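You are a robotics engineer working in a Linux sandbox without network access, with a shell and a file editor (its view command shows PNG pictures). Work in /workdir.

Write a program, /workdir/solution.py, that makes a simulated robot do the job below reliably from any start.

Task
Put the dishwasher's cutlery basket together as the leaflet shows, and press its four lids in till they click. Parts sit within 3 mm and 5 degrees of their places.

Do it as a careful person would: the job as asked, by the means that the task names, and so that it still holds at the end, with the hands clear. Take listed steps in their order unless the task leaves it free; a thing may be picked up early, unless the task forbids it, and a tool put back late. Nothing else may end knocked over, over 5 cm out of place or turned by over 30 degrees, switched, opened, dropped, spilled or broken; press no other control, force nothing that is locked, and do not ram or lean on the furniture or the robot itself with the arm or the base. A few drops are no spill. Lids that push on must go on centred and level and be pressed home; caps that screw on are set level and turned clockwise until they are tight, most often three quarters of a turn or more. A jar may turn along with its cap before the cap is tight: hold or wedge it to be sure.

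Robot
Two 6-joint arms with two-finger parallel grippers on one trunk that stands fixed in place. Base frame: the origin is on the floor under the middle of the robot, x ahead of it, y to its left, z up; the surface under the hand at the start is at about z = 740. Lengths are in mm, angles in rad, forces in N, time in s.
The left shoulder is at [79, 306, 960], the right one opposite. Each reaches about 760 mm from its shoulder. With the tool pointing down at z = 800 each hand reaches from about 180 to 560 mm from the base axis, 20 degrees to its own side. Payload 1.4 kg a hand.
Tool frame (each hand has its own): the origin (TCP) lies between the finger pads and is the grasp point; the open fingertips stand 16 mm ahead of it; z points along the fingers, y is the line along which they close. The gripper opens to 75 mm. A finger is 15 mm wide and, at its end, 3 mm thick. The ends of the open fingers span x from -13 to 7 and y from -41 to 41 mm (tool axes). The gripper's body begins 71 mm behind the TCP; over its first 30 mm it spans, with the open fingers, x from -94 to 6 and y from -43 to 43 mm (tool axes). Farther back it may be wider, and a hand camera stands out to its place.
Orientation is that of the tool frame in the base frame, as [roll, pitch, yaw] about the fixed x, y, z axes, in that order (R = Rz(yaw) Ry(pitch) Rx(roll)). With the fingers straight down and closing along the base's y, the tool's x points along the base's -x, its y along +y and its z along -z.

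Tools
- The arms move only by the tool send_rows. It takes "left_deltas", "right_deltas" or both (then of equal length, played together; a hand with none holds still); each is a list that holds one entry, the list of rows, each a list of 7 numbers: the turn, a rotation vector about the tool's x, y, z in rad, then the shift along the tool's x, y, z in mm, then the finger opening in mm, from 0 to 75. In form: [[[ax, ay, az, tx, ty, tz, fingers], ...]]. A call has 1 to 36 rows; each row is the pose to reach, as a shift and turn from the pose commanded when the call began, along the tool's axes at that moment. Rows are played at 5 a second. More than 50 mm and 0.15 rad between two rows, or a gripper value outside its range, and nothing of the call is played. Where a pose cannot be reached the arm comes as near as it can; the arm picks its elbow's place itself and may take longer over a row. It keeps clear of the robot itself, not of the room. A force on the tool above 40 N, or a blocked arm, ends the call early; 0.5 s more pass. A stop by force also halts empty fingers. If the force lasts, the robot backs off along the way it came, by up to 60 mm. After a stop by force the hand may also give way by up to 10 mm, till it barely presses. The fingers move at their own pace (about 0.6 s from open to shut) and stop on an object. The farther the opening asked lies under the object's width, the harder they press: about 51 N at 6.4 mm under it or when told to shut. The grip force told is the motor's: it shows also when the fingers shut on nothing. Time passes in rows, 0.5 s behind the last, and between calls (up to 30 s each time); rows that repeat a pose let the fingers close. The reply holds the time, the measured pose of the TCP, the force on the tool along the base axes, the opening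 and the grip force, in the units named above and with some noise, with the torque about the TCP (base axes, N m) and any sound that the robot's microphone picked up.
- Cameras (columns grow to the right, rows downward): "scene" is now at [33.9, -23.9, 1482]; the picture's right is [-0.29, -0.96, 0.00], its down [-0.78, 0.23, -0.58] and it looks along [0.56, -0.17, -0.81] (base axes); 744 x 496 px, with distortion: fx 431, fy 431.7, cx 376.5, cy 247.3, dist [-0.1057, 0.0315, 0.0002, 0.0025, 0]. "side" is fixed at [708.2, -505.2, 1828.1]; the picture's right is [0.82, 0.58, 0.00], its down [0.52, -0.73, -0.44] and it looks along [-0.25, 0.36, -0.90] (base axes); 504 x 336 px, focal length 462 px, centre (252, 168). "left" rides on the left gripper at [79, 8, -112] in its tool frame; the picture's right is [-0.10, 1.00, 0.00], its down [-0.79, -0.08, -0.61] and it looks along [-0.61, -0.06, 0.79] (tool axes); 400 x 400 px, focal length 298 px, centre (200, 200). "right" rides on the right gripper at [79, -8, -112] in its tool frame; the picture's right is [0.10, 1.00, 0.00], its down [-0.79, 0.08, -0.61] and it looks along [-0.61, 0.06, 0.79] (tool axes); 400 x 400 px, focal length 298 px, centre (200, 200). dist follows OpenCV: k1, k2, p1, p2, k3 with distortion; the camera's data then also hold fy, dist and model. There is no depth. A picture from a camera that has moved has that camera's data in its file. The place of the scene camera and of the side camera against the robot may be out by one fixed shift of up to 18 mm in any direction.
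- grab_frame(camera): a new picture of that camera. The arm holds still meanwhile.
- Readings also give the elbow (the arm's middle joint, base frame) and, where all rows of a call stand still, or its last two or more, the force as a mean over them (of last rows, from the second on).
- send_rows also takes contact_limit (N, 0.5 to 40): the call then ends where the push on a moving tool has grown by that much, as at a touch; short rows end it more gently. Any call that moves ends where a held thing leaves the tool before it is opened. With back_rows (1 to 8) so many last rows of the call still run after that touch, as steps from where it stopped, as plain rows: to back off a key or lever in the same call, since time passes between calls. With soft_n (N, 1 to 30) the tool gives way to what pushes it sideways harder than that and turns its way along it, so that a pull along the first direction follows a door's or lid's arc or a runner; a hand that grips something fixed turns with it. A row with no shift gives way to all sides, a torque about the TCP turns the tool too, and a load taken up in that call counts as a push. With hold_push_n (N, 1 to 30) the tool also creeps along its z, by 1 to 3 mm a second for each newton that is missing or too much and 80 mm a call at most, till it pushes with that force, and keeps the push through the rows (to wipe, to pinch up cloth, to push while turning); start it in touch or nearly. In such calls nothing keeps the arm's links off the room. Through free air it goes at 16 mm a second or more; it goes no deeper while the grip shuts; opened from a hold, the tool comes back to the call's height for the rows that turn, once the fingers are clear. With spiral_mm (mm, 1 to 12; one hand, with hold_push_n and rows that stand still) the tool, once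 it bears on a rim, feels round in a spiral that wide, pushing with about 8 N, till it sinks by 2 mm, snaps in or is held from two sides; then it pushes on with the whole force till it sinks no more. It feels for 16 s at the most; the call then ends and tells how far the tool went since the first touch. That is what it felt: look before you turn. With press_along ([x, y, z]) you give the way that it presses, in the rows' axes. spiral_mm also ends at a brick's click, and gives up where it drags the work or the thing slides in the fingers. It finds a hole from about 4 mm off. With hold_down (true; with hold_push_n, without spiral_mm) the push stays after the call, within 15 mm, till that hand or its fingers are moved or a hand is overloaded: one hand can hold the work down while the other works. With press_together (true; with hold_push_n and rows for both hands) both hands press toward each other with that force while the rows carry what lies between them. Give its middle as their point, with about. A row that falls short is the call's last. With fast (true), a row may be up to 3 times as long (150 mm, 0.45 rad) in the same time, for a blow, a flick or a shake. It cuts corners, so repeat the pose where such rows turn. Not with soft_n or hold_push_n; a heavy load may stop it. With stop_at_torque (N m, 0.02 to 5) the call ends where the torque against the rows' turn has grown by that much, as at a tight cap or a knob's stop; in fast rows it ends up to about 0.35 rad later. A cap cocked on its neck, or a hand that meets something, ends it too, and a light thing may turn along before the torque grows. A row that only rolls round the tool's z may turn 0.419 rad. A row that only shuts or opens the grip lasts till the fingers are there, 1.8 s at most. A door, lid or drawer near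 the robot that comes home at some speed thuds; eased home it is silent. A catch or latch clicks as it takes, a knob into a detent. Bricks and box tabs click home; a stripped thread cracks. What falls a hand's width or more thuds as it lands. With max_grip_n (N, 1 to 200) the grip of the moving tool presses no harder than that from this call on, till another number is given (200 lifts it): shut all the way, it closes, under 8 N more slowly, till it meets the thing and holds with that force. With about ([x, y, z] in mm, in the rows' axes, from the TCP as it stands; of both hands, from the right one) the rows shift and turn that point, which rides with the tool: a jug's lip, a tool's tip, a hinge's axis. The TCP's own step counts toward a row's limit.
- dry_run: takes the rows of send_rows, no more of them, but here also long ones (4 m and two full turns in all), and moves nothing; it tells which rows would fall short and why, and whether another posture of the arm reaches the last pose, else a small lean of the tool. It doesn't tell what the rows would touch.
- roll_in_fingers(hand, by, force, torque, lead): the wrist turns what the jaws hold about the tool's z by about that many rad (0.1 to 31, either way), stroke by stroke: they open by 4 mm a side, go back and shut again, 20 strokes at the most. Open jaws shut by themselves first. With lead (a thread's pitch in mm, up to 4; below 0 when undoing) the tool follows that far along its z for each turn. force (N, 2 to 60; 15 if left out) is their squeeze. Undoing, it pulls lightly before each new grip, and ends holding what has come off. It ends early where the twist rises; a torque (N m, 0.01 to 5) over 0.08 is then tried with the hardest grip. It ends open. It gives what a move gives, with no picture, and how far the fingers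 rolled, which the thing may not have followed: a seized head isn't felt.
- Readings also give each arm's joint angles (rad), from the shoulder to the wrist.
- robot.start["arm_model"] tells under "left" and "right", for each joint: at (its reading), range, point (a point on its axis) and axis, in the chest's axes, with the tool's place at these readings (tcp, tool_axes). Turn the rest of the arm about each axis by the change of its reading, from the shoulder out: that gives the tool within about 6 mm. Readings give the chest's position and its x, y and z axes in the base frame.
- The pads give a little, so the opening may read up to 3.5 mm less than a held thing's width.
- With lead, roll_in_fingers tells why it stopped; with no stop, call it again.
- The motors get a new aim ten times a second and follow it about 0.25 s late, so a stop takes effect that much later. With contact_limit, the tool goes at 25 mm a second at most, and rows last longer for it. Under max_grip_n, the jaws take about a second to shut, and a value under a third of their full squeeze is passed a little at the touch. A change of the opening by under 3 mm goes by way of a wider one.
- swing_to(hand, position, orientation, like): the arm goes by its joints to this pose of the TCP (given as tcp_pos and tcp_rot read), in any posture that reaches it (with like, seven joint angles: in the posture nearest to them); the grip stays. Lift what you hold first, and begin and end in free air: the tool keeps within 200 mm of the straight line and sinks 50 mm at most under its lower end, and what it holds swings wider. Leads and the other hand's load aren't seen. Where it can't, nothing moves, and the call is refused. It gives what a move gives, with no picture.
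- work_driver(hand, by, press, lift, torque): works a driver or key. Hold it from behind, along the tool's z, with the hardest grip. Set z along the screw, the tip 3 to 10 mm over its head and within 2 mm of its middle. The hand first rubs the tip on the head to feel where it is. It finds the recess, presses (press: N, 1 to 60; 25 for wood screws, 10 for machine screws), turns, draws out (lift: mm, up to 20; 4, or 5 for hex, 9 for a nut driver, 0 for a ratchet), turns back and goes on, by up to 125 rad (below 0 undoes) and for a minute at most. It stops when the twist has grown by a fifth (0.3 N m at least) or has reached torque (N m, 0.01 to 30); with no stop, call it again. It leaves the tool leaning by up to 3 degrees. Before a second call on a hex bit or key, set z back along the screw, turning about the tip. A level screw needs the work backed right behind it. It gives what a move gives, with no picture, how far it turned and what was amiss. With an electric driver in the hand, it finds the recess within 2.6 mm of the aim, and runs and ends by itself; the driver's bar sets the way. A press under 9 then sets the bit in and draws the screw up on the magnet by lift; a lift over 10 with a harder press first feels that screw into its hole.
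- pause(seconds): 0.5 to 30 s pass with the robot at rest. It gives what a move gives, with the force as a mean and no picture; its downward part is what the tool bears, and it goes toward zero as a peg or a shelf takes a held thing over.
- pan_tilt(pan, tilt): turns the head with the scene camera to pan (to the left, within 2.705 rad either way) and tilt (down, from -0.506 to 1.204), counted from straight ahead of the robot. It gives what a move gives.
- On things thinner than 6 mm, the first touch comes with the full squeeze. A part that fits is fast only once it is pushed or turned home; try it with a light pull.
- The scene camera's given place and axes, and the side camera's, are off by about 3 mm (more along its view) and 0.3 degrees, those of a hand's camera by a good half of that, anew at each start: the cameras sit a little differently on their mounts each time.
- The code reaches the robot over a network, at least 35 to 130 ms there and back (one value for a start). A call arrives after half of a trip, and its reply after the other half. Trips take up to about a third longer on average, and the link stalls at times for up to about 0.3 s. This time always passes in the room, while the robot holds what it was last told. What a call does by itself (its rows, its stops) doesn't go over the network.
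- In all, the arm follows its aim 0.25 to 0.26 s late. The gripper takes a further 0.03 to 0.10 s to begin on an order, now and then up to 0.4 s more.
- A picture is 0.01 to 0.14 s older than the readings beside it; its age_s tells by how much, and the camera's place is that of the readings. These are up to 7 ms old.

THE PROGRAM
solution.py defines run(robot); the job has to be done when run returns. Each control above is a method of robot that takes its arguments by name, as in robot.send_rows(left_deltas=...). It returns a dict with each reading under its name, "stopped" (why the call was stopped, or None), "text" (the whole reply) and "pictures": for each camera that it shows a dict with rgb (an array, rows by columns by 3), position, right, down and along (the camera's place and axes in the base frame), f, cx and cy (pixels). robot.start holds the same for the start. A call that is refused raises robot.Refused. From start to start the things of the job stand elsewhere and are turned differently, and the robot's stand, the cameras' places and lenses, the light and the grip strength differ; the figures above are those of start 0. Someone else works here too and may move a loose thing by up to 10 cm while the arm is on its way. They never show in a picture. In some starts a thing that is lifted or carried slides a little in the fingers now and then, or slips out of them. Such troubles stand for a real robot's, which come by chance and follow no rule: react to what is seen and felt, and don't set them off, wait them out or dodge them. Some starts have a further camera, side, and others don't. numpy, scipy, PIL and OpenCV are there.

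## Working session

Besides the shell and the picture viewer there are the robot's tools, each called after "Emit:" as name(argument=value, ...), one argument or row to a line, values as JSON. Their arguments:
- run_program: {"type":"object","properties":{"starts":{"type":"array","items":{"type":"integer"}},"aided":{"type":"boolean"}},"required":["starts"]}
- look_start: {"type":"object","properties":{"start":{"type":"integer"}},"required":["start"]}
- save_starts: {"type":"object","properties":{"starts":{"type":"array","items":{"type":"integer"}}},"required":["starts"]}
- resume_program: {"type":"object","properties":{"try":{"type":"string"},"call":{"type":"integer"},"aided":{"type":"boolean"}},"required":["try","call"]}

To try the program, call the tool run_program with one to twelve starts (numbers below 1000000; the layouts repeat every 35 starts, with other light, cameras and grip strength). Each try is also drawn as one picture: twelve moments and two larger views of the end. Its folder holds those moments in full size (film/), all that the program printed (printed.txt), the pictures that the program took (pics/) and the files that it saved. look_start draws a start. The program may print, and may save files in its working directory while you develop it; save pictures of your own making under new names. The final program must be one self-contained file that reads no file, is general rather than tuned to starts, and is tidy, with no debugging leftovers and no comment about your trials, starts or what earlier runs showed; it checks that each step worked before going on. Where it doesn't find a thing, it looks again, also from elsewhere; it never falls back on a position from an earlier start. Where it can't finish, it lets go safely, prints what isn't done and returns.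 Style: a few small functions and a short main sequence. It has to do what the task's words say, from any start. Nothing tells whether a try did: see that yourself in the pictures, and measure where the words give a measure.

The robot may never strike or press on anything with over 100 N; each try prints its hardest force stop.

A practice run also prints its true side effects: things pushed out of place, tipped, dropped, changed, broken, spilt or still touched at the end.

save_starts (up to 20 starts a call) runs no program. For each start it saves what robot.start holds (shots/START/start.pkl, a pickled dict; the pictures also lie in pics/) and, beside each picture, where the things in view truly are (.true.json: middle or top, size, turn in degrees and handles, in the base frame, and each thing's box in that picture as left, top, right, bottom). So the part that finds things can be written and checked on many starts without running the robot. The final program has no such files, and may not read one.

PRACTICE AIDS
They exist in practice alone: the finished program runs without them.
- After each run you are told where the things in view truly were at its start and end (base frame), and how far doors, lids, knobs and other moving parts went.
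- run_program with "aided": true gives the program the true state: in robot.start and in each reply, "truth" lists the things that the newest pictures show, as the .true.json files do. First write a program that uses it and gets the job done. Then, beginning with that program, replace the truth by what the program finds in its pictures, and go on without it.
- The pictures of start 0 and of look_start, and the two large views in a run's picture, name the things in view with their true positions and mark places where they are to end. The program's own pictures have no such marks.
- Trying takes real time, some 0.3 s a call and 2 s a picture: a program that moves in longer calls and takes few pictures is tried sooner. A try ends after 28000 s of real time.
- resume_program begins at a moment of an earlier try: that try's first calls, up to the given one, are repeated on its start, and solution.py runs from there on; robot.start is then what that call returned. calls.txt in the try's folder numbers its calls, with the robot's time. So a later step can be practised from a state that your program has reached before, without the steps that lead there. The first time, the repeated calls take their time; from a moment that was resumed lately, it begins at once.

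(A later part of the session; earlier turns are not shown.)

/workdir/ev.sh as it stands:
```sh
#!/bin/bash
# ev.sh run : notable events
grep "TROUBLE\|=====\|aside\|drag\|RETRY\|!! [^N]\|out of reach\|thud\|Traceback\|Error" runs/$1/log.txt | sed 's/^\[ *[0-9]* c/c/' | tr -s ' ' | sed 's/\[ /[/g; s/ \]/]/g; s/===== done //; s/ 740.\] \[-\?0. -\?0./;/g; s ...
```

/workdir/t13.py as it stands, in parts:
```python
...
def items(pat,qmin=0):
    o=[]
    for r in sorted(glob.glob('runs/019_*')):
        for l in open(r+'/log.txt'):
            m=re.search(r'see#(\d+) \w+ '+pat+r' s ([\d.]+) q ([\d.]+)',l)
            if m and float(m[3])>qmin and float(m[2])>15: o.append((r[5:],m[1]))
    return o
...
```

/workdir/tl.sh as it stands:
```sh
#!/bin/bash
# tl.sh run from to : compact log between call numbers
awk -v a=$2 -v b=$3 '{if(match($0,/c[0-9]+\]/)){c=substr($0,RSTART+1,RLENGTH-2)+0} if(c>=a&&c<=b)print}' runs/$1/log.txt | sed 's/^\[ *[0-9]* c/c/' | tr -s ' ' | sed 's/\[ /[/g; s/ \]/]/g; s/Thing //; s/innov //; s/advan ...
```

Emit:
run_program(
  starts=[1028,1032,1039,1040,1041,1042,1043,1044,1045,1046,1047,1048],
)

```text
start 1028: the program ran to its end; ended at 711 s after 365 calls; force stops 0; side effects: none; picture: runs/038_start1028/film.png
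truly, at the start (base frame, mm): dishwasher cutlery basket middle [469.0, 32.0, 787.0], turned 179.0 degrees; basket divider middle [449.0, 292.0, 787.0], turned 5.0 degrees; basket divider middle [453.0, 252.0, 787.0], turned 5.0 degrees; basket divider middle [456.0, 212.0, 787.0], turned 5.0 degrees; basket handle middle [478.0, -86.0, 813.0], turned -8.0 degrees; slotted basket lid middle [318.0, 280.0, 751.0], turned -74.0 degrees; slotted basket lid middle [286.0, 120.0, 751.0], turned 75.0 degrees; slotted basket lid middle [275.0, -42.0, 751.0], turned -81.0 degrees; slotted basket lid middle [341.0, -198.0, 751.0], turned 168.0 degrees; divider stand middle [453.0, 252.0, 751.0], turned 5.0 degrees; handle stand middle [478.0, -86.0, 751.0], turned -8.0 degrees; spacer ring middle [450.0, 353.0, 744.0], turned -90.0 degrees; track shoe middle [510.0, 353.0, 746.0], turned -90.0 degrees; spacer ring middle [450.0, 411.0, 744.0], turned -90.0 degrees; toothed window arm middle [274.0, 430.0, 746.0], turned -88.0 degrees; toothed window arm middle [358.0, 430.0, 746.0], turned -93.0 degrees
truly, at the end (base frame, mm): dishwasher cutlery basket middle [437.0, 63.0, 787.0], turned 180.0 degrees; basket divider middle [388.0, 63.0, 785.0], turned -90.0 degrees; basket divider middle [437.0, 63.0, 785.0], turned -90.0 degrees; basket divider middle [486.0, 63.0, 785.0], turned -90.0 degrees; basket handle middle [437.0, 63.0, 811.0], turned 0.0 degrees; slotted basket lid middle [488.0, 36.0, 838.0], turned 180.0 degrees; slotted basket lid middle [385.0, 90.0, 838.0], turned 0.0 degrees; slotted basket lid middle [385.0, 36.0, 838.0], turned 180.0 degrees; slotted basket lid middle [488.0, 90.0, 838.0], turned 180.0 degrees; toothed window arm middle [274.0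, 430.0, 746.0], turned -88.0 degrees; toothed window arm middle [358.0, 430.0, 746.0], turned -93.0 degrees; bamboo linen tray middle [450.0, -405.0, 762.0], turned -90.0 degrees; spacer ring middle [450.0, 411.0, 744.0], turned -90.0 degrees; gear cover middle [278.0, 601.0, 752.0], turned -90.0 degrees; bronze foot bearing middle [375.0, 556.0, 746.0], turned -90.0 degrees; spacer ring middle [450.0, 353.0, 744.0], turned -90.0 degrees
trouble: the lid is not where it was
trouble: the lid is not where it was
the basket is put together
815 s

start 1032: the program ran to its end; ended at 507 s after 288 calls; force stops 0; side effects: none; picture: runs/038_start1032/film.png
truly, at the start (base frame, mm): dishwasher cutlery basket middle [422.0, 94.0, 787.0], turned -117.0 degrees; basket divider middle [476.0, 340.0, 787.0], turned 0.0 degrees; basket divider middle [476.0, 300.0, 787.0], turned 0.0 degrees; basket divider middle [476.0, 260.0, 787.0], turned 0.0 degrees; basket handle middle [537.0, -143.0, 813.0], turned -17.0 degrees; slotted basket lid middle [262.0, 243.0, 751.0], turned 107.0 degrees; slotted basket lid middle [356.0, 274.0, 751.0], turned -79.0 degrees; slotted basket lid middle [255.0, 53.0, 751.0], turned 19.0 degrees; slotted basket lid middle [323.0, -91.0, 751.0], turned 83.0 degrees; toothed window arm middle [274.0, 480.0, 746.0], turned -88.0 degrees; toothed window arm middle [358.0, 480.0, 746.0], turned -93.0 degrees; gear cover middle [278.0, 651.0, 752.0], turned -90.0 degrees; bronze foot bearing middle [375.0, 606.0, 746.0], turned -90.0 degrees; thumb nut middle [375.0, 666.0, 747.0], turned -90.0 degrees; spacer ring middle [450.0, 461.0, 744.0], turned -90.0 degrees; spacer ring middle [450.0, 403.0, 744.0], turned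 -90.0 degrees
truly, at the end (base frame, mm): dishwasher cutlery basket middle [417.0, 95.0, 787.0], turned -116.0 degrees; basket divider middle [396.0, 51.0, 785.0], turned -26.0 degrees; basket divider middle [417.0, 95.0, 785.0], turned -26.0 degrees; basket divider middle [438.0, 139.0, 785.0], turned -26.0 degrees; basket handle middle [417.0, 95.0, 811.0], turned 64.0 degrees; slotted basket lid middle [370.0, 60.0, 838.0], turned 64.0 degrees; slotted basket lid middle [415.0, 153.0, 838.0], turned -116.0 degrees; slotted basket lid middle [463.0, 130.0, 838.0], turned 64.0 degrees; slotted basket lid middle [419.0, 37.0, 838.0], turned 64.0 degrees; toothed window arm middle [274.0, 480.0, 746.0], turned -88.0 degrees; toothed window arm middle [358.0, 480.0, 746.0], turned -93.0 degrees; spacer ring middle [450.0, 403.0, 744.0], turned -90.0 degrees; bamboo linen tray middle [450.0, -355.0, 762.0], turned -90.0 degrees; spacer ring middle [450.0, 461.0, 744.0], turned -90.0 degrees; divider stand middle [476.0, 301.0, 751.0], turned 0.0 degrees; bronze foot bearing middle [375.0, 606.0, 746.0], turned -90.0 degrees
the basket is put together
651 s

start 1039: the program ran to its end; ended at 630 s after 374 calls; force stops 0; side effects: none; picture: runs/038_start1039/film.png
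truly, at the start (base frame, mm): dishwasher cutlery basket middle [615.0, -19.0, 787.0], turned 20.0 degrees; basket divider middle [553.0, 218.0, 787.0], turned 0.0 degrees; basket divider middle [553.0, 178.0, 787.0], turned 0.0 degrees; basket divider middle [553.0, 138.0, 787.0], turned 0.0 degrees; basket handle middle [545.0, -178.0, 813.0], turned 14.0 degrees; slotted basket lid middle [435.0, 283.0, 751.0], turned -60.0 degrees; slotted basket lid middle [421.0, 127.0, 751.0], turned -171.0 degrees; slotted basket lid middle [437.0, -26.0, 751.0], turned -90.0 degrees; slotted basket lid middle [399.0, -173.0, 751.0], turned -105.0 degrees; toothed window arm middle [424.0, 430.0, 746.0], turned -88.0 degrees; gear cover middle [428.0, 601.0, 752.0], turned -90.0 degrees; toothed window arm middle [508.0, 430.0, 746.0], turned -93.0 degrees; handle stand middle [545.0, -178.0, 751.0], turned 14.0 degrees; bronze foot bearing middle [525.0, 556.0, 746.0], turned -90.0 degrees; thumb nut middle [525.0, 616.0, 747.0], turned -90.0 degrees; spacer ring middle [600.0, 411.0, 744.0], turned -90.0 degrees
truly, at the end (base frame, mm): dishwasher cutlery basket middle [459.0, -16.0, 787.0], turned 77.0 degrees; basket divider middle [470.0, 32.0, 785.0], turned -13.0 degrees; basket divider middle [459.0, -16.0, 785.0], turned -13.0 degrees; basket divider middle [449.0, -64.0, 785.0], turned -13.0 degrees; basket handle middle [459.0, -16.0, 811.0], turned 78.0 degrees; slotted basket lid middle [497.0, 28.0, 838.0], turned -103.0 degrees; slotted basket lid middle [474.0, -72.0, 838.0], turned 78.0 degrees; slotted basket lid middle [444.0, 40.0, 838.0], turned -103.0 degrees; slotted basket lid middle [422.0, -61.0, 838.0], turned -103.0 degrees; toothed window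 arm middle [424.0, 430.0, 746.0], turned -88.0 degrees; gear cover middle [428.0, 601.0, 752.0], turned -90.0 degrees; toothed window arm middle [508.0, 430.0, 746.0], turned -93.0 degrees; bronze foot bearing middle [525.0, 556.0, 746.0], turned -90.0 degrees; thumb nut middle [525.0, 616.0, 747.0], turned -90.0 degrees; bamboo linen tray middle [600.0, -405.0, 762.0], turned -90.0 degrees; spacer ring middle [600.0, 411.0, 744.0], turned -90.0 degrees
the basket is put together
769 s

start 1040: the program ran to its end; ended at 529 s after 310 calls; force stops 0; side effects: none; picture: runs/038_start1040/film.png
truly, at the start (base frame, mm): dishwasher cutlery basket middle [472.0, -120.0, 787.0], turned -144.0 degrees; basket divider middle [551.0, 128.0, 787.0], turned -11.0 degrees; basket divider middle [543.0, 89.0, 787.0], turned -11.0 degrees; basket divider middle [536.0, 50.0, 787.0], turned -11.0 degrees; basket handle middle [610.0, -320.0, 813.0], turned 0.0 degrees; slotted basket lid middle [327.0, 108.0, 751.0], turned -104.0 degrees; slotted basket lid middle [270.0, -36.0, 751.0], turned -105.0 degrees; slotted basket lid middle [295.0, -157.0, 751.0], turned 50.0 degrees; slotted basket lid middle [274.0, -292.0, 751.0], turned -174.0 degrees; gear cover middle [278.0, 451.0, 752.0], turned -90.0 degrees; bronze foot bearing middle [375.0, 406.0, 746.0], turned -90.0 degrees; thumb nut middle [375.0, 466.0, 747.0], turned -90.0 degrees; toothed window arm middle [274.0, 280.0, 746.0], turned -88.0 degrees; toothed window arm middle [358.0, 280.0, 746.0], turned -93.0 degrees; spacer ring middle [450.0, 261.0, 744.0], turned -90.0 degrees; spacer ring middle [450.0, 203.0, 744.0], turned -90.0 degrees
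truly, at the end (base frame, mm): dishwasher cutlery basket middle [442.0, -112.0, 787.0], turned -119.0 degrees; basket divider middle [466.0, -69.0, 785.0], turned -29.0 degrees; basket divider middle [442.0, -112.0, 785.0], turned -29.0 degrees; basket divider middle [418.0, -154.0, 785.0], turned -30.0 degrees; basket handle middle [443.0, -111.0, 811.0], turned 61.0 degrees; slotted basket lid middle [394.0, -143.0, 838.0], turned 61.0 degrees; slotted basket lid middle [440.0, -170.0, 838.0], turned 61.0 degrees; slotted basket lid middle [491.0, -80.0, 838.0], turned -120.0 degrees; slotted basket lid middle [444.0, -54.0, 838.0], turned -119.0 degrees; gear cover middle [278.0, 451.0, 752.0], turned -90.0 degrees; bronze foot bearing middle [375.0, 406.0, 746.0], turned -90.0 degrees; thumb nut middle [375.0, 466.0, 747.0], turned -90.0 degrees; toothed window arm middle [274.0, 280.0, 746.0], turned -88.0 degrees; toothed window arm middle [358.0, 280.0, 746.0], turned -93.0 degrees; spacer ring middle [450.0, 261.0, 744.0], turned -90.0 degrees; bamboo linen tray middle [450.0, -555.0, 762.0], turned -90.0 degrees
the basket is put together
668 s

start 1041: the program ran to its end; ended at 496 s after 286 calls; force stops 0; side effects: none; picture: runs/038_start1041/film.png
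truly, at the start (base frame, mm): dishwasher cutlery basket middle [485.0, -10.0, 787.0], turned -90.0 degrees; basket divider middle [488.0, 259.0, 787.0], turned 3.0 degrees; basket divider middle [490.0, 219.0, 787.0], turned 3.0 degrees; basket divider middle [493.0, 179.0, 787.0], turned 3.0 degrees; basket handle middle [464.0, -181.0, 813.0], turned 2.0 degrees; slotted basket lid middle [299.0, 267.0, 751.0], turned 141.0 degrees; slotted basket lid middle [343.0, 94.0, 751.0], turned -147.0 degrees; slotted basket lid middle [310.0, -20.0, 751.0], turned 16.0 degrees; slotted basket lid middle [286.0, -177.0, 751.0], turned 34.0 degrees; toothed window arm middle [273.0, 430.0, 746.0], turned -88.0 degrees; toothed window arm middle [357.0, 430.0, 746.0], turned -93.0 degrees; gear cover middle [278.0, 601.0, 752.0], turned -90.0 degrees; bronze foot bearing middle [375.0, 556.0, 746.0], turned -90.0 degrees; handle stand middle [464.0, -181.0, 751.0], turned 2.0 degrees; spacer ring middle [450.0, 411.0, 744.0], turned -90.0 degrees; thumb nut middle [375.0, 616.0, 747.0], turned -90.0 degrees
truly, at the end (base frame, mm): dishwasher cutlery basket middle [475.0, -11.0, 787.0], turned -90.0 degrees; basket divider middle [475.0, 38.0, 785.0], turned 0.0 degrees; basket divider middle [475.0, -11.0, 785.0], turned 0.0 degrees; basket divider middle [475.0, -60.0, 785.0], turned 0.0 degrees; basket handle middle [475.0, -11.0, 811.0], turned 90.0 degrees; slotted basket lid middle [502.0, 41.0, 838.0], turned 90.0 degrees; slotted basket lid middle [448.0, 41.0, 838.0], turned -89.0 degrees; slotted basket lid middle [502.0, -62.0, 838.0], turned -90.0 degrees; slotted basket lid middle [448.0, -62.0, 838.0], turned -90.0 degrees; toothed window arm middle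 [273.0, 430.0, 746.0], turned -88.0 degrees; toothed window arm middle [357.0, 430.0, 746.0], turned -93.0 degrees; bamboo linen tray middle [450.0, -405.0, 762.0], turned -90.0 degrees; spacer ring middle [450.0, 411.0, 744.0], turned -90.0 degrees; gear cover middle [278.0, 601.0, 752.0], turned -90.0 degrees; spacer ring middle [450.0, 353.0, 744.0], turned -90.0 degrees; bronze foot bearing middle [375.0, 556.0, 746.0], turned -90.0 degrees
the basket is put together
658 s

start 1042: the program ran to its end; ended at 647 s after 360 calls; force stops 0; side effects: none; picture: runs/038_start1042/film.png
truly, at the start (base frame, mm): dishwasher cutlery basket middle [508.0, -134.0, 787.0], turned 11.0 degrees; basket divider middle [570.0, 197.0, 787.0], turned -2.0 degrees; basket divider middle [568.0, 157.0, 787.0], turned -2.0 degrees; basket divider middle [566.0, 117.0, 787.0], turned -2.0 degrees; basket handle middle [519.0, -296.0, 813.0], turned -15.0 degrees; slotted basket lid middle [341.0, 2.0, 751.0], turned 170.0 degrees; slotted basket lid middle [471.0, 22.0, 751.0], turned -151.0 degrees; slotted basket lid middle [330.0, -93.0, 751.0], turned -171.0 degrees; slotted basket lid middle [335.0, -286.0, 751.0], turned -155.0 degrees; gear cover middle [328.0, 501.0, 752.0], turned -90.0 degrees; toothed window arm middle [323.0, 330.0, 746.0], turned -88.0 degrees; toothed window arm middle [407.0, 330.0, 746.0], turned -93.0 degrees; bronze foot bearing middle [425.0, 456.0, 746.0], turned -90.0 degrees; thumb nut middle [425.0, 516.0, 747.0], turned -90.0 degrees; handle stand middle [519.0, -296.0, 751.0], turned -15.0 degrees; spacer ring middle [500.0, 311.0, 744.0], turned -90.0 degrees
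truly, at the end (base frame, mm): dishwasher cutlery basket middle [410.0, -98.0, 787.0], turned 16.0 degrees; basket divider middle [363.0, -111.0, 785.0], turned -75.0 degrees; basket divider middle [410.0, -98.0, 785.0], turned -74.0 degrees; basket divider middle [457.0, -85.0, 785.0], turned -74.0 degrees; basket handle middle [410.0, -98.0, 811.0], turned 16.0 degrees; slotted basket lid middle [367.0, -138.0, 838.0], turned 16.0 degrees; slotted basket lid middle [452.0, -58.0, 838.0], turned -164.0 degrees; slotted basket lid middle [353.0, -86.0, 838.0], turned -164.0 degrees; slotted basket lid middle [467.0, -110.0, 838.0], turned 16.0 degrees; toothed window arm middle [323.0, 330.0, 746.0], turned -88.0 degrees; gear cover middle [328.0, 501.0, 752.0], turned -90.0 degrees; toothed window arm middle [407.0, 330.0, 746.0], turned -93.0 degrees; bronze foot bearing middle [425.0, 456.0, 746.0], turned -90.0 degrees; thumb nut middle [425.0, 516.0, 747.0], turned -90.0 degrees; bamboo linen tray middle [500.0, -505.0, 762.0], turned -90.0 degrees; spacer ring middle [500.0, 311.0, 744.0], turned -90.0 degrees
the basket is put together
803 s

start 1043: the program ran to its end; ended at 531 s after 323 calls; force stops 0; side effects: none; picture: runs/038_start1043/film.png
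truly, at the start (base frame, mm): dishwasher cutlery basket middle [512.0, 26.0, 787.0], turned -172.0 degrees; basket divider middle [515.0, 344.0, 787.0], turned 3.0 degrees; basket divider middle [517.0, 304.0, 787.0], turned 3.0 degrees; basket divider middle [519.0, 264.0, 787.0], turned 3.0 degrees; basket handle middle [491.0, -136.0, 813.0], turned -15.0 degrees; slotted basket lid middle [359.0, 333.0, 751.0], turned -149.0 degrees; slotted basket lid middle [384.0, 225.0, 751.0], turned -156.0 degrees; slotted basket lid middle [322.0, 90.0, 751.0], turned 75.0 degrees; slotted basket lid middle [317.0, -148.0, 751.0], turned 172.0 degrees; toothed window arm middle [324.0, 480.0, 746.0], turned -88.0 degrees; toothed window arm middle [408.0, 480.0, 746.0], turned -93.0 degrees; gear cover middle [328.0, 651.0, 752.0], turned -90.0 degrees; handle stand middle [491.0, -136.0, 751.0], turned -15.0 degrees; bronze foot bearing middle [425.0, 606.0, 746.0], turned -90.0 degrees; thumb nut middle [425.0, 666.0, 747.0], turned -90.0 degrees; spacer ring middle [500.0, 461.0, 744.0], turned -90.0 degrees
truly, at the end (base frame, mm): dishwasher cutlery basket middle [475.0, 74.0, 787.0], turned -133.0 degrees; basket divider middle [442.0, 37.0, 785.0], turned -43.0 degrees; basket divider middle [475.0, 74.0, 785.0], turned -43.0 degrees; basket divider middle [509.0, 109.0, 785.0], turned -43.0 degrees; basket handle middle [475.0, 74.0, 811.0], turned 47.0 degrees; slotted basket lid middle [491.0, 129.0, 838.0], turned -133.0 degrees; slotted basket lid middle [530.0, 93.0, 838.0], turned -133.0 degrees; slotted basket lid middle [420.0, 54.0, 838.0], turned 46.0 degrees; slotted basket lid middle [459.0, 18.0, 838.0], turned -133.0 degrees; toothed window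 arm middle [324.0, 480.0, 746.0], turned -88.0 degrees; toothed window arm middle [408.0, 480.0, 746.0], turned -93.0 degrees; spacer ring middle [500.0, 403.0, 744.0], turned -90.0 degrees; gear cover middle [328.0, 651.0, 752.0], turned -90.0 degrees; spacer ring middle [500.0, 461.0, 744.0], turned -90.0 degrees; bamboo linen tray middle [500.0, -355.0, 762.0], turned -90.0 degrees; bronze foot bearing middle [425.0, 606.0, 746.0], turned -90.0 degrees
the basket is put together
705 s

start 1044: the program ran to its end; ended at 611 s after 351 calls; force stops 0; side effects: none; picture: runs/038_start1044/film.png
truly, at the start (base frame, mm): dishwasher cutlery basket middle [556.0, 90.0, 787.0], turned -103.0 degrees; basket divider middle [545.0, 346.0, 787.0], turned 9.0 degrees; basket divider middle [552.0, 307.0, 787.0], turned 9.0 degrees; basket divider middle [558.0, 267.0, 787.0], turned 9.0 degrees; basket handle middle [599.0, -125.0, 813.0], turned -4.0 degrees; slotted basket lid middle [346.0, 295.0, 751.0], turned 63.0 degrees; slotted basket lid middle [366.0, 135.0, 751.0], turned -82.0 degrees; slotted basket lid middle [337.0, -7.0, 751.0], turned 69.0 degrees; slotted basket lid middle [421.0, -7.0, 751.0], turned 91.0 degrees; toothed window arm middle [324.0, 480.0, 746.0], turned -88.0 degrees; gear cover middle [328.0, 651.0, 752.0], turned -90.0 degrees; toothed window arm middle [408.0, 480.0, 746.0], turned -93.0 degrees; thumb nut middle [425.0, 666.0, 747.0], turned -90.0 degrees; spacer ring middle [500.0, 461.0, 744.0], turned -90.0 degrees; spacer ring middle [500.0, 403.0, 744.0], turned -90.0 degrees; track shoe middle [560.0, 461.0, 746.0], turned -90.0 degrees
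truly, at the end (base frame, mm): dishwasher cutlery basket middle [487.0, 84.0, 787.0], turned -107.0 degrees; basket divider middle [502.0, 131.0, 785.0], turned -17.0 degrees; basket divider middle [488.0, 84.0, 785.0], turned -17.0 degrees; basket divider middle [474.0, 37.0, 785.0], turned -17.0 degrees; basket handle middle [487.0, 84.0, 811.0], turned 73.0 degrees; slotted basket lid middle [528.0, 126.0, 838.0], turned 74.0 degrees; slotted basket lid middle [477.0, 141.0, 838.0], turned -106.0 degrees; slotted basket lid middle [498.0, 27.0, 838.0], turned 73.0 degrees; slotted basket lid middle [447.0, 43.0, 838.0], turned 73.0 degrees; toothed window arm middle [324.0, 480.0, 746.0], turned -88.0 degrees; toothed window arm middle [408.0, 480.0, 746.0], turned -93.0 degrees; spacer ring middle [500.0, 403.0, 744.0], turned -90.0 degrees; bamboo linen tray middle [500.0, -355.0, 762.0], turned -90.0 degrees; spacer ring middle [500.0, 461.0, 744.0], turned -90.0 degrees; gear cover middle [328.0, 651.0, 752.0], turned -90.0 degrees; short tray divider middle [359.0, -685.0, 768.0], turned -90.0 degrees
trouble: the lid is not where it was
the basket is put together
735 s

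start 1045: the program ran to its end; ended at 590 s after 338 calls; force stops 0; side effects: none; picture: runs/038_start1045/film.png
truly, at the start (base frame, mm): dishwasher cutlery basket middle [519.0, -68.0, 787.0], turned -86.0 degrees; basket divider middle [476.0, 176.0, 787.0], turned -17.0 degrees; basket divider middle [465.0, 137.0, 787.0], turned -17.0 degrees; basket divider middle [453.0, 99.0, 787.0], turned -17.0 degrees; basket handle middle [497.0, -283.0, 813.0], turned 28.0 degrees; slotted basket lid middle [342.0, 106.0, 751.0], turned 58.0 degrees; slotted basket lid middle [371.0, -13.0, 751.0], turned -168.0 degrees; slotted basket lid middle [387.0, -154.0, 751.0], turned -75.0 degrees; slotted basket lid middle [284.0, -125.0, 751.0], turned -103.0 degrees; gear cover middle [328.0, 501.0, 752.0], turned -90.0 degrees; toothed window arm middle [324.0, 330.0, 746.0], turned -88.0 degrees; bronze foot bearing middle [425.0, 456.0, 746.0], turned -90.0 degrees; toothed window arm middle [408.0, 330.0, 746.0], turned -93.0 degrees; thumb nut middle [425.0, 516.0, 747.0], turned -90.0 degrees; spacer ring middle [500.0, 311.0, 744.0], turned -90.0 degrees; handle stand middle [497.0, -283.0, 751.0], turned 28.0 degrees
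truly, at the end (base frame, mm): dishwasher cutlery basket middle [457.0, -96.0, 787.0], turned -119.0 degrees; basket divider middle [481.0, -53.0, 785.0], turned -29.0 degrees; basket divider middle [457.0, -96.0, 785.0], turned -29.0 degrees; basket divider middle [433.0, -138.0, 785.0], turned -29.0 degrees; basket handle middle [457.0, -96.0, 811.0], turned 61.0 degrees; slotted basket lid middle [506.0, -64.0, 838.0], turned 60.0 degrees; slotted basket lid middle [459.0, -38.0, 838.0], turned -118.0 degrees; slotted basket lid middle [455.0, -154.0, 838.0], turned 61.0 degrees; slotted basket lid middle [409.0, -128.0, 838.0], turned -120.0 degrees; toothed window arm middle [324.0, 330.0, 746.0], turned -88.0 degrees; gear cover middle [328.0, 501.0, 752.0], turned -90.0 degrees; toothed window arm middle [408.0, 330.0, 746.0], turned -93.0 degrees; bronze foot bearing middle [425.0, 456.0, 746.0], turned -90.0 degrees; thumb nut middle [425.0, 516.0, 747.0], turned -90.0 degrees; spacer ring middle [500.0, 311.0, 744.0], turned -90.0 degrees; bamboo linen tray middle [500.0, -505.0, 762.0], turned -90.0 degrees
the basket is put together
717 s

start 1046: the program ran to its end; ended at 536 s after 296 calls; force stops 0; side effects: none; picture: runs/038_start1046/film.png
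truly, at the start (base frame, mm): dishwasher cutlery basket middle [522.0, 8.0, 787.0], turned -80.0 degrees; basket divider middle [527.0, 252.0, 787.0], turned -29.0 degrees; basket divider middle [507.0, 217.0, 787.0], turned -29.0 degrees; basket divider middle [488.0, 182.0, 787.0], turned -29.0 degrees; basket handle middle [464.0, -163.0, 813.0], turned 13.0 degrees; slotted basket lid middle [338.0, 243.0, 751.0], turned 157.0 degrees; slotted basket lid middle [274.0, 137.0, 751.0], turned 136.0 degrees; slotted basket lid middle [335.0, 6.0, 751.0], turned 64.0 degrees; slotted basket lid middle [289.0, -180.0, 751.0], turned -5.0 degrees; toothed window arm middle [273.0, 430.0, 746.0], turned -88.0 degrees; toothed window arm middle [357.0, 430.0, 746.0], turned -93.0 degrees; gear cover middle [278.0, 601.0, 752.0], turned -90.0 degrees; bronze foot bearing middle [375.0, 556.0, 746.0], turned -90.0 degrees; handle stand middle [464.0, -163.0, 751.0], turned 13.0 degrees; thumb nut middle [375.0, 616.0, 747.0], turned -90.0 degrees; spacer ring middle [450.0, 411.0, 744.0], turned -90.0 degrees
truly, at the end (base frame, mm): dishwasher cutlery basket middle [468.0, 19.0, 787.0], turned -91.0 degrees; basket divider middle [468.0, 68.0, 785.0], turned -1.0 degrees; basket divider middle [468.0, 19.0, 785.0], turned -1.0 degrees; basket divider middle [467.0, -31.0, 785.0], turned -1.0 degrees; basket handle middle [468.0, 19.0, 811.0], turned 89.0 degrees; slotted basket lid middle [442.0, 71.0, 838.0], turned 90.0 degrees; slotted basket lid middle [495.0, 70.0, 838.0], turned -91.0 degrees; slotted basket lid middle [494.0, -33.0, 838.0], turned 90.0 degrees; slotted basket lid middle [441.0, -32.0, 838.0], turned -91.0 degrees; toothed window arm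 middle [273.0, 430.0, 746.0], turned -88.0 degrees; toothed window arm middle [357.0, 430.0, 746.0], turned -93.0 degrees; bamboo linen tray middle [450.0, -405.0, 762.0], turned -90.0 degrees; gear cover middle [278.0, 601.0, 752.0], turned -90.0 degrees; spacer ring middle [450.0, 411.0, 744.0], turned -90.0 degrees; bronze foot bearing middle [375.0, 556.0, 746.0], turned -90.0 degrees; spacer ring middle [450.0, 353.0, 744.0], turned -90.0 degrees
the basket is put together
692 s

start 1047: the program ran to its end; ended at 529 s after 309 calls; force stops 0; side effects: none; picture: runs/038_start1047/film.png
truly, at the start (base frame, mm): dishwasher cutlery basket middle [438.0, -80.0, 787.0], turned -96.0 degrees; basket divider middle [497.0, 169.0, 787.0], turned 7.0 degrees; basket divider middle [502.0, 129.0, 787.0], turned 7.0 degrees; basket divider middle [507.0, 90.0, 787.0], turned 7.0 degrees; basket handle middle [546.0, -291.0, 813.0], turned 9.0 degrees; slotted basket lid middle [350.0, 169.0, 751.0], turned 92.0 degrees; slotted basket lid middle [296.0, -46.0, 751.0], turned 112.0 degrees; slotted basket lid middle [283.0, -149.0, 751.0], turned 1.0 degrees; slotted basket lid middle [274.0, -272.0, 751.0], turned -169.0 degrees; gear cover middle [278.0, 501.0, 752.0], turned -90.0 degrees; toothed window arm middle [274.0, 330.0, 746.0], turned -88.0 degrees; toothed window arm middle [358.0, 330.0, 746.0], turned -93.0 degrees; bronze foot bearing middle [375.0, 456.0, 746.0], turned -90.0 degrees; thumb nut middle [375.0, 516.0, 747.0], turned -90.0 degrees; spacer ring middle [450.0, 311.0, 744.0], turned -90.0 degrees; handle stand middle [546.0, -291.0, 751.0], turned 9.0 degrees
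truly, at the end (base frame, mm): dishwasher cutlery basket middle [429.0, -75.0, 787.0], turned -95.0 degrees; basket divider middle [433.0, -27.0, 785.0], turned -5.0 degrees; basket divider middle [429.0, -76.0, 785.0], turned -5.0 degrees; basket divider middle [425.0, -125.0, 785.0], turned -5.0 degrees; basket handle middle [428.0, -76.0, 811.0], turned 85.0 degrees; slotted basket lid middle [406.0, -22.0, 838.0], turned 85.0 degrees; slotted basket lid middle [398.0, -125.0, 838.0], turned 85.0 degrees; slotted basket lid middle [451.0, -129.0, 838.0], turned -95.0 degrees; slotted basket lid middle [460.0, -26.0, 838.0], turned 85.0 degrees; toothed window arm middle [274.0, 330.0, 746.0], turned -88.0 degrees; gear cover middle [278.0, 501.0, 752.0], turned -90.0 degrees; toothed window arm middle [358.0, 330.0, 746.0], turned -93.0 degrees; bronze foot bearing middle [375.0, 456.0, 746.0], turned -90.0 degrees; thumb nut middle [375.0, 516.0, 747.0], turned -90.0 degrees; spacer ring middle [450.0, 311.0, 744.0], turned -90.0 degrees; bamboo linen tray middle [450.0, -505.0, 762.0], turned -90.0 degrees
the basket is put together
691 s

start 1048: the program ran to its end; ended at 602 s after 333 calls; force stops 0; side effects: none; picture: runs/038_start1048/film.png
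truly, at the start (base frame, mm): dishwasher cutlery basket middle [445.0, -48.0, 787.0], turned 62.0 degrees; basket divider middle [331.0, 235.0, 787.0], turned -17.0 degrees; basket divider middle [320.0, 196.0, 787.0], turned -17.0 degrees; basket divider middle [308.0, 158.0, 787.0], turned -17.0 degrees; basket handle middle [395.0, -230.0, 813.0], turned -9.0 degrees; slotted basket lid middle [205.0, 223.0, 751.0], turned 71.0 degrees; slotted basket lid middle [238.0, 33.0, 751.0], turned 162.0 degrees; slotted basket lid middle [233.0, -96.0, 751.0], turned 38.0 degrees; slotted basket lid middle [231.0, -214.0, 751.0], turned 36.0 degrees; handle stand middle [395.0, -230.0, 751.0], turned -9.0 degrees; divider stand middle [320.0, 196.0, 751.0], turned -17.0 degrees; bamboo linen tray middle [400.0, -455.0, 762.0], turned -90.0 degrees; spacer ring middle [400.0, 303.0, 744.0], turned -90.0 degrees; track shoe middle [460.0, 303.0, 746.0], turned -90.0 degrees; spacer ring middle [400.0, 361.0, 744.0], turned -90.0 degrees; toothed window arm middle [308.0, 380.0, 746.0], turned -93.0 degrees
truly, at the end (base frame, mm): dishwasher cutlery basket middle [435.0, -41.0, 787.0], turned 62.0 degrees; basket divider middle [458.0, 2.0, 785.0], turned -28.0 degrees; basket divider middle [435.0, -41.0, 785.0], turned -28.0 degrees; basket divider middle [412.0, -85.0, 785.0], turned -28.0 degrees; basket handle middle [436.0, -41.0, 811.0], turned 62.0 degrees; slotted basket lid middle [435.0, -99.0, 838.0], turned -117.0 degrees; slotted basket lid middle [483.0, -8.0, 838.0], turned -117.0 degrees; slotted basket lid middle [387.0, -75.0, 838.0], turned -118.0 degrees; slotted basket lid middle [435.0, 17.0, 838.0], turned -118.0 degrees; toothed window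 arm middle [224.0, 380.0, 746.0], turned -88.0 degrees; toothed window arm middle [308.0, 380.0, 746.0], turned -93.0 degrees; bronze foot bearing middle [325.0, 506.0, 746.0], turned -90.0 degrees; gear cover middle [228.0, 551.0, 752.0], turned -90.0 degrees; bamboo linen tray middle [400.0, -455.0, 762.0], turned -90.0 degrees; spacer ring middle [400.0, 361.0, 744.0], turned -90.0 degrees; spacer ring middle [400.0, 303.0, 744.0], turned -90.0 degrees
trouble: the lid is not where it was
the basket is put together
765 s
```

```bash
cd /workdir && cp -r src old/src_038 && for d in runs/038_*; do r=${d#runs/}; echo -n "${r#038_start}: "; ./ev.sh $r 60 | sed 's/c[0-9]*\] \(divider\|handle\|lid\) [0-9]|/./g; s/c[0-9]*\] aside[^|]*|/A/g; s/c[0-9]*\] drag[^|]*|/D/g' | cut -c1-260; done
```

```text
1028: D....c180] T lid is not where it was|.A.c271] T lid is not where it was|A.A.
1032: .......A.
1039: DAAA....A....
1040: DD........
1041: ........
1042: DA.c109] RETRY|c124] RETRY|c137] RETRY|.....c313] RETRY|..
1043: D.....c245] RETRY|...
1044: DA.....c244] RETRY|c259] RETRY|..c308] T lid is not where it was|.
1045: DA.c104] RETRY|......A.
1046: D........
1047: ....c190] RETRY|...A.
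1048: ....c163] T lid is not where it was|.A..A.
```

View /workdir/start0/pics/000_scene.png

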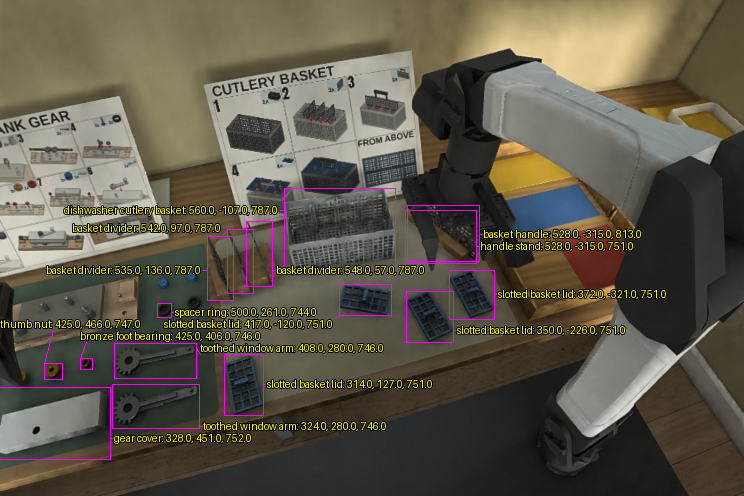

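```bash
cd /workdir && ./tl.sh 038_start1042 84 160 110 | grep -v "travel\|lid s\|rack s\|stand s"
```

```text
c84] p 0.3 short 1.2 err [-0. 0.12 0.08 -1.03 -0.11 1.07] z 2.5
c84] ===== done divider 2
c87] see#94 left basket s 134.7 q 0.48 [0.02 0.13 0.49 0.56 2.15 1.27]
c87] plan left divider 1 [531.2 155.1 816.5] [180. 25. 177.3] room 0.63
c96] grasp rack miss [0.03 -0.03 -0.07 -0.96 0.41 -0.54] after [0.09 -0.04 -0.17 -1.03 0.7 -0.49] width 2.2
c99] see#98 left basket s 74.4 q 0.39 [-0.52 0.07 0.11 1.27 -1.42 2.67]
c101] see#101 right basket s 19.7 q 0.22 [0.34 -0.23 0.23 2.44 -0.5 -1.05]
c101] see#104 right Load divider s 31.5 q 0.71 [0.11 0.41 -0.02 0.84 0.58 -1.15]
c102] gauge [-0.02 0.42 -0. -0.77 0.01 1.24] width 2.2
c104] see#105 left basket s 99.9 q 0.42 [-0.16 0.18 0.18 1.72 1.49 -1.]
c106] p 0 short -3.1 err [0.08 0.11 0.03 -1.21 -0.5 -3.09] z 93.4
c107] p 0 short 4.0 err [0.23 -0.7 -0.23 2.31 0.87 3.33] z 94.0
c108] p 0.7 short 3.9 err [0.24 -0.7 0. 2.99 1.5 3.23] z 93.9
c109] p 1.4 short 3.4 err [0.23 -0.58 -0. 2.87 1.28 2.89] z 93.5
c109] RETRY
c112] see#106 left basket s 72.3 q 0.4 [-0.18 0.11 0.32 -1.83 2.1 0.33]
c114] see#109 right basket s 18.6 q 0.21 [0.07 -0.11 0.28 1.48 -0.19 -0.78]
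c114] see#112 right Load divider s 32.8 q 0.73 [0.04 -0.11 0.02 0.11 0.51 0.21]
c115] gauge [-0.05 0.23 -0.02 -0.41 0.02 0.61] width 2.2
c117] see#113 left basket s 109.2 q 0.45 [-0.07 0.06 -0.09 -1.13 0.06 -0.36]
c121] p 0 short 1.1 err [0.07 -0.09 -0.05 0.13 0.39 1.06] z 97.7
c122] p 0 short 5.7 err [0.32 -0.66 -0.14 1.66 2.36 5.14] z 95.7
c123] p 0.7 short 5.2 err [0.57 -0.48 -0.07 1.52 2.37 4.79] z 95.4
c124] p 1.4 short 5.0 err [0.47 -0.48 -0.01 1.23 2.66 4.59] z 95.2
c124] RETRY
c127] see#114 left basket s 69.9 q 0.4 [-0.19 0.03 0.19 2.37 1.79 0.58]
c129] see#117 right basket s 18.2 q 0.21 [-0.04 -0.06 -0.07 -0.32 -1.63 -1.08]
c129] see#120 right Load divider s 33.3 q 0.73 [0.33 -0.19 -0.23 0.01 -0.11 0.21]
c130] gauge [-0.04 0.1 0.01 -0.29 0.01 0.32] width 2.2
c132] see#121 left basket s 106.8 q 0.44 [-0.03 0.12 -0.03 -0.2 0.96 -0.66]
c134] p 0 short 0.6 err [0.03 -0.11 -0.05 0.9 -0.38 0.37] z 97.0
c135] p 0 short 5.0 err [0.32 -0.69 -0.29 2.6 0.9 4.34] z 94.9
c136] p 0.7 short 4.2 err [0.34 -0.8 -0. 3.25 1.07 3.47] z 94.0
c137] p 1.4 short 4.2 err [0.23 -0.81 -0.05 2.88 1.97 3.48] z 94.0
c137] RETRY
c140] see#122 left basket s 76.9 q 0.42 [-0.1 0.06 0.06 -1.06 1.97 0.56]
c142] see#125 right basket s 18.0 q 0.21 [0.1 -0.01 0.2 0.56 0.16 -0.55]
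c142] see#128 right Load divider s 32.4 q 0.71 [0.02 0.12 -0.04 -0.13 0.47 0.02]
c143] gauge [-0.05 0.2 0. -0.14 0.02 0.02] width 2.2
c145] see#129 left basket s 105.7 q 0.44 [0.04 0.04 -0.16 -1.36 -0.38 -0.4]
c149] p 0 short 0.9 err [0.13 -0.19 0.09 0.8 0.82 0.65] z 97.3
c150] p 0 short 1.1 err [-0.09 -0.16 -0.25 -0.08 0.19 0.92] z 91.4
c151] see#130 left basket s 118.4 q 0.42 [-0.01 -0.11 0.09 -1. 1.61 0.3]
c152] p 0 short 1.3 err [-0.11 -0.09 0.09 0.27 -0. 1.18] z 92.4
c153] p 0 short -0.7 err [-0.02 -0.09 -0.09 -0.16 0.66 -0.79] z 85.6
c154] p 0.0 short -1.3 err [-0.02 0.03 -0.09 0.19 -0.06 -1.34] z 78.3
c155] p 0.0 short -0.5 err [0.09 -0.02 0.02 -0.21 0.2 -0.57] z 67.7
c156] p 0.0 short 0.7 err [-0.12 -0.09 -0.02 0.12 0.11 0.62] z 58.4
c157] p 0.2 short -1.4 err [-0.11 -0.09 -0.02 -0.02 -0.43 -1.49] z 46.9
c158] p 0.0 short -0.6 err [0.09 -0.08 -0.04 0.27 0.3 -0.68] z 36.2
c159] p 0.0 short 0.2 err [-0.01 -0.09 0.03 -0.31 0.12 0.12] z 26.3
c160] p 0.1 short 0.1 err [-0.11 -0.09 -0.02 -0.12 -0.03 0.01] z 16.3
```

```bash
cd /workdir && ./tl.sh 038_start1028 174 181 130; echo; ./tl.sh 038_start1028 262 271 130; echo;  ./tl.sh 038_start1048 158 164 130; echo; ./tl.sh 038_start1044 302 308 130; grep -h "found lid" runs/038_start1028/log.txt runs/038_start1048/log.txt runs/038_start1044/log.txt | tr -s ' '
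```

```text
c174] see#131 left basket s 66.3 q 0.33 [0.07 0. -0.27 -1.22 -0.75 0.65]
c174] plan right lid None [335. -209.7 765.4] [-180. 30. -101.6] room 0.63
c174] travel left [260. 400. 1000.] [180. 0. 180.] spare -1.6
c175] travel right [335. -209.7 865.4] [-180. 30. -101.6] spare 38.9
c177] see#132 right lid s 35.7 q 0.58 [0.05 0.26 0.01 4.49 1.26 -0.08]
c180] see#133 right lid s 17.8 q 0.3 [-0.5 0.1 -0.35 0.49 -0.23 -0.43]
c180] TROUBLE the lid is not where it was
c181] travel right [260. -400. 1000.] [180. 0. 180.] spare 41.2

c262] p 5 short 0.7 err [-0.3 -0.02 -0.17 -0. -1.81 0.55] z 87.0
c263] p 10 short -0.6 err [-0.7 0.05 -0.15 0.06 -2.4 -0.91] z 85.6
c264] !! None ['heard: snap']
c264] p 15 short -2.9 err [-0.98 0.26 -0.2 -0.01 -5.15 -3.48] z 83.0
c265] p 1 short 0.9 err [-0.07 -0.03 -0.06 0.37 -0.5 0.89] z 87.4
c265] ===== done lid 6
c268] see#167 right basket s 101.4 q 0.42 [-0.13 -0.07 -0.25 0.21 -1.49 0.58]
c268] plan left lid None [279.6 120.7 767.3] [180. -10. 76.4] room 0.94
c268] travel right [260. -400. 1000.] [180. 0. 180.] spare 0.0
c269] travel left [279.6 120.7 867.3] [180. -10. 76.4] spare 0.0
c271] see#168 left lid s 3.9 q 0.07 [-0.34 0.07 1.36 4.86 0.23 -5.56]
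c271] TROUBLE the lid is not where it was

c160] see#108 right basket s 66.5 q 0.33 [0.19 -0.07 -0.14 0.48 -0.12 0.76]
c160] plan left lid None [241.1 36.1 766.4] [-180. 21. 73.1] room 0.81
c160] travel right [260. -400. 1000.] [180. 0. 180.] spare 0.0
c161] travel left [241.1 36.1 866.4] [-180. 21. 73.1] spare 23.9
c163] see#109 left lid s 3.0 q 0.04 [0.15 0.15 -0.12 -6.44 5.45 -0.19]
c163] TROUBLE the lid is not where it was
c164] travel left [174.8 116.3 986.3] [-180. 5. 124.5] spare 19.2

c302] p 1 short 0.4 err [0.22 0.01 -0.03 -1.56 -0.36 0.3] z 87.1
c302] ===== done lid 6
c305] see#164 left basket s 90.9 q 0.52 [-0.21 -0.11 -0.24 2.55 -1.3 -0.21]
c305] plan right lid None [408. -115.4 765.4] [-180. 30. -120.] room 0.95
c305] travel left [260. 400. 1000.] [180. 0. 180.] spare -1.6
c306] travel right [408. -115.4 865.4] [-180. 30. -120.] spare 50.1
c308] see#165 right lid s 3.7 q 0.06 [0.52 0.54 0.39 -4.23 5.52 1.53]
c308] TROUBLE the lid is not where it was
[ 13 c9] found lid [313.4 281.3 740. ] [ 0. -0. -74.2] 12 0.52
[ 14 c9] found lid [280.5 121.2 740. ] [ 0. -0. 75.6] 9 0.47
[ 15 c9] found lid [267.6 -42.3 740. ] [ -0. -0. -82.4] 9 0.43
[ 33 c18] found lid [ 333.8 -199.8 740. ] [ -0. 0. -13.2] 10 0.55
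[ 520 c186] found lid [ 339.5 -197.9 740. ] [ -0. -0. -11.4] 8 0.44
[ 696 c276] found lid [249.7 214.4 740. ] [-0. -0. 81.2] 17 0.6
[ 11 c9] found lid [197.4 212.4 740. ] [ 0. 0. 74.2] 17 0.64
[ 11 c9] found lid [238.1 25.1 740. ] [ -0. -0. -14.1] 11 0.57
[ 26 c18] found lid [ 222.8 -211.1 740. ] [ 0. -0. 38.] 16 0.62
[ 26 c18] found lid [221.1 -93.1 740. ] [ 0. -0. 40.3] 12 0.52
[ 472 c168] found lid [325.2 18.9 740. ] [ -0. -0. -17.3] 8 0.5
[ 15 c9] found lid [337.9 296.2 740. ] [ 0. -0. 66.] 15 0.66
[ 17 c9] found lid [341.8 -4.4 740. ] [ 0. 0. 71.9] 7 0.57
[ 20 c9] found lid [361. 136.9 740. ] [ 0. -0. -80.9] 17 0.71
[ 22 c9] found lid [417.6 -3.5 740. ] [ 0. -0. -87.6] 7 0.58
[ 688 c314] found lid [ 353.1 -106.7 740. ] [ -0. -0. -30.3] 14 0.63
```

```bash
cd /workdir && cat > st.py <<'E'
import glob,re,sys,collections
C=collections.defaultdict(list)
for r in sys.argv[1:]:
  for p in sorted(glob.glob(f'runs/{r}_*/log.txt')):
    if p.endswith('037_start1032/log.txt'): continue
    fails=[];adv=[]
    for l in open(p):
        if 'gauge' in l: adv=[]
        if 'advance' in l: adv.append(l)
        if 'RETRY' in l:
            z=float(adv[-1].split()[-1]) if adv else -1;n=sum(' push 0 ' in a for a in adv)
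            fails.append(f'{n}@{z:.0f}')
        if '=====' in l:
            k=l.split()[-2]+(l.split()[-1] if 'lid' not in l else '');C[k].append((len(fails),p[5:-8].replace('_start',':'),fails,len(adv)));fails=[]
for k,v in sorted(C.items()):
    print(k,len(v),dict(sorted(collections.Counter(x[0] for x in v).items())),'advances max',max(x[3] for x in v),[f'{x[1]} {" ".join(x[2])}' for x in v if x[0]])
E
python3 st.py 025 028 029 037 038
```

```text
divider0 58 {0: 58} advances max 15 []
divider1 59 {0: 53, 1: 5, 3: 1} advances max 26 ['028:24 2@93', '029:1016 2@92', '029:1021 2@94', '029:1023 2@94', '038:1042 2@94 2@95 2@94', '038:1045 1@99']
divider2 59 {0: 58, 1: 1} advances max 20 ['029:1024 2@94']
handle3 55 {0: 54, 1: 1} advances max 14 ['025:24 1@112']
lid 217 {0: 204, 1: 9, 2: 3, 4: 1} advances max 9 ['025:1 0@-1', '025:23 2@93', '025:24 2@95', '025:33 0@-1 0@-1 0@-1 0@-1', '028:29 2@94 2@94', '028:33 2@94', '029:1017 2@94', '037:1027 2@93 2@93', '037:1036 2@93', '038:1042 2@94', '038:1043 2@94', '038:1044 2@94 2@94', '038:1047 2@94']
```

```bash
cd /workdir && grep -l "slipped" runs/*/log.txt; for f in $(grep -l "slipped" runs/*/log.txt); do echo $f; grep -B4 -A1 -m1 "slipped" $f | tr -s ' ' | cut -c1-170; done; grep -h "gauge" runs/0{25,28,29,37,38}_*/log.txt | python3 -c "
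import sys,re,numpy as np
v=np.array([[float(x) for x in re.findall(r'-?\d+\.\d*(?:e-?\d+)?',l.split('gauge')[1])] for l in sys.stdin])
for name,m in (('plates',v[:,6]<4),('lids',v[:,6]>=4)):
    w=v[m];big=w[(abs(w[:,1])>3)|(abs(w[:,5])>4)];print(name,len(w),len(big));print(sorted({(round(a),round(b),round(c)) for a,b,c in big[:,[1,3,5]]},key=lambda t:t[2]))"
```

```text
runs/028_start68/log.txt
runs/034_start27/log.txt
runs/035_start1/log.txt
runs/028_start68/log.txt
[ 261 c136] see#80 right Thing stand s 33.1 q 1.04 innov [-0.26 0.05 -0.18 0.97 -3.18 -0.56]
[ 263 c138] see#81 right Thing stand s 30.4 q 0.92 innov [ 0.03 0.14 -0.33 1.78 -0.9 -0.84]
[ 266 c141] grasp stand miss [-0.09 0.2 -0.16 0.24 0.01 0.25] after [-0.11 0.2 -0.21 0.25 0.32 0.14] width 2.5
[ 268 c142] !! stopped in row 9 (right hand): the held thing left the tool; the commanded pose is now the measured one ['stopped in row 9 (right hand): the held thing lef
[ 268 c142] TROUBLE the handle slipped out of the right hand
[ 268 c142] TROUBLE no handle is left to take
runs/034_start27/log.txt
[ 328 c198] see#113 right Thing stand s 32.4 q 0.91 innov [-0.08 0.12 -0.22 0.07 -0.6 0.28]
[ 330 c201] grasp stand miss [-0.01 -0.01 -0. -0.1 0.46 -0.56] after [-0.01 -0.01 0. -0.32 0.12 -0.56] width 2.5
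[ 334 c203] travel right [ 349. -127.1 975.9] [-179.9 24.7 164.2] spare 0.0
[ 336 c204] !! stopped in row 9 (right hand): the held thing left the tool; the commanded pose is now the measured one ['stopped in row 9 (right hand): the held thing lef
[ 336 c204] RESULT B(-1,1)(-1,0)(0,0) <B the stand is not where it was> A(0,0)(4,3)(5,3) B(0,1)(0,0)(0,0) A(0,0)(-1,-1)(0,-1) B(0,0)(1,1)(1,1) <A the handle slipped out o
runs/035_start1/log.txt
[ 437 c321] see#151 left Load handle s 73.0 q 0.73 innov [-1.12 0.24 0.15 -0.63 -1.95 -0.56]
[ 437 c321] travel left [ 260. 400. 1000.] [180. 0. 180.] spare 49.3
[ 442 c322] gauge [ 0.11 0.26 -0.09 0.15 -0.04 0.13] width 8.7
[ 446 c326] see#152 right Thing basket s 22.3 q 0.44 innov [ 0.01 -0.08 -0.2 1.6 -1.5 0.2 ]
[ 449 c330] TROUBLE the handle slipped out of the right hand
[ 449 c330] Traceback (most recent call last):
plates 288 29
[(3, 1, -2), (3, 0, -1), (3, 1, 0), (4, 0, 1), (3, 1, 1), (3, 0, 1), (5, 1, 2), (3, -1, 2), (4, -2, 3), (5, 0, 3), (10, 0, 3), (8, -1, 4), (7, -1, 4), (3, -1, 4), (5, -1, 4), (10, -1, 5), (10, 0, 5), (5, 1, 5), (3, 0, 5), (4, 0, 5), (1, -1, 5), (4, 0, 7), (4, 3, 10), (8, 5, 11), (8, 4, 13), (10, 2, 15)]
lids 327 5
[(-3, 0, -2), (-4, 0, -2), (-5, 1, -2), (-7, 1, 1), (-17, 3, 3)]
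```

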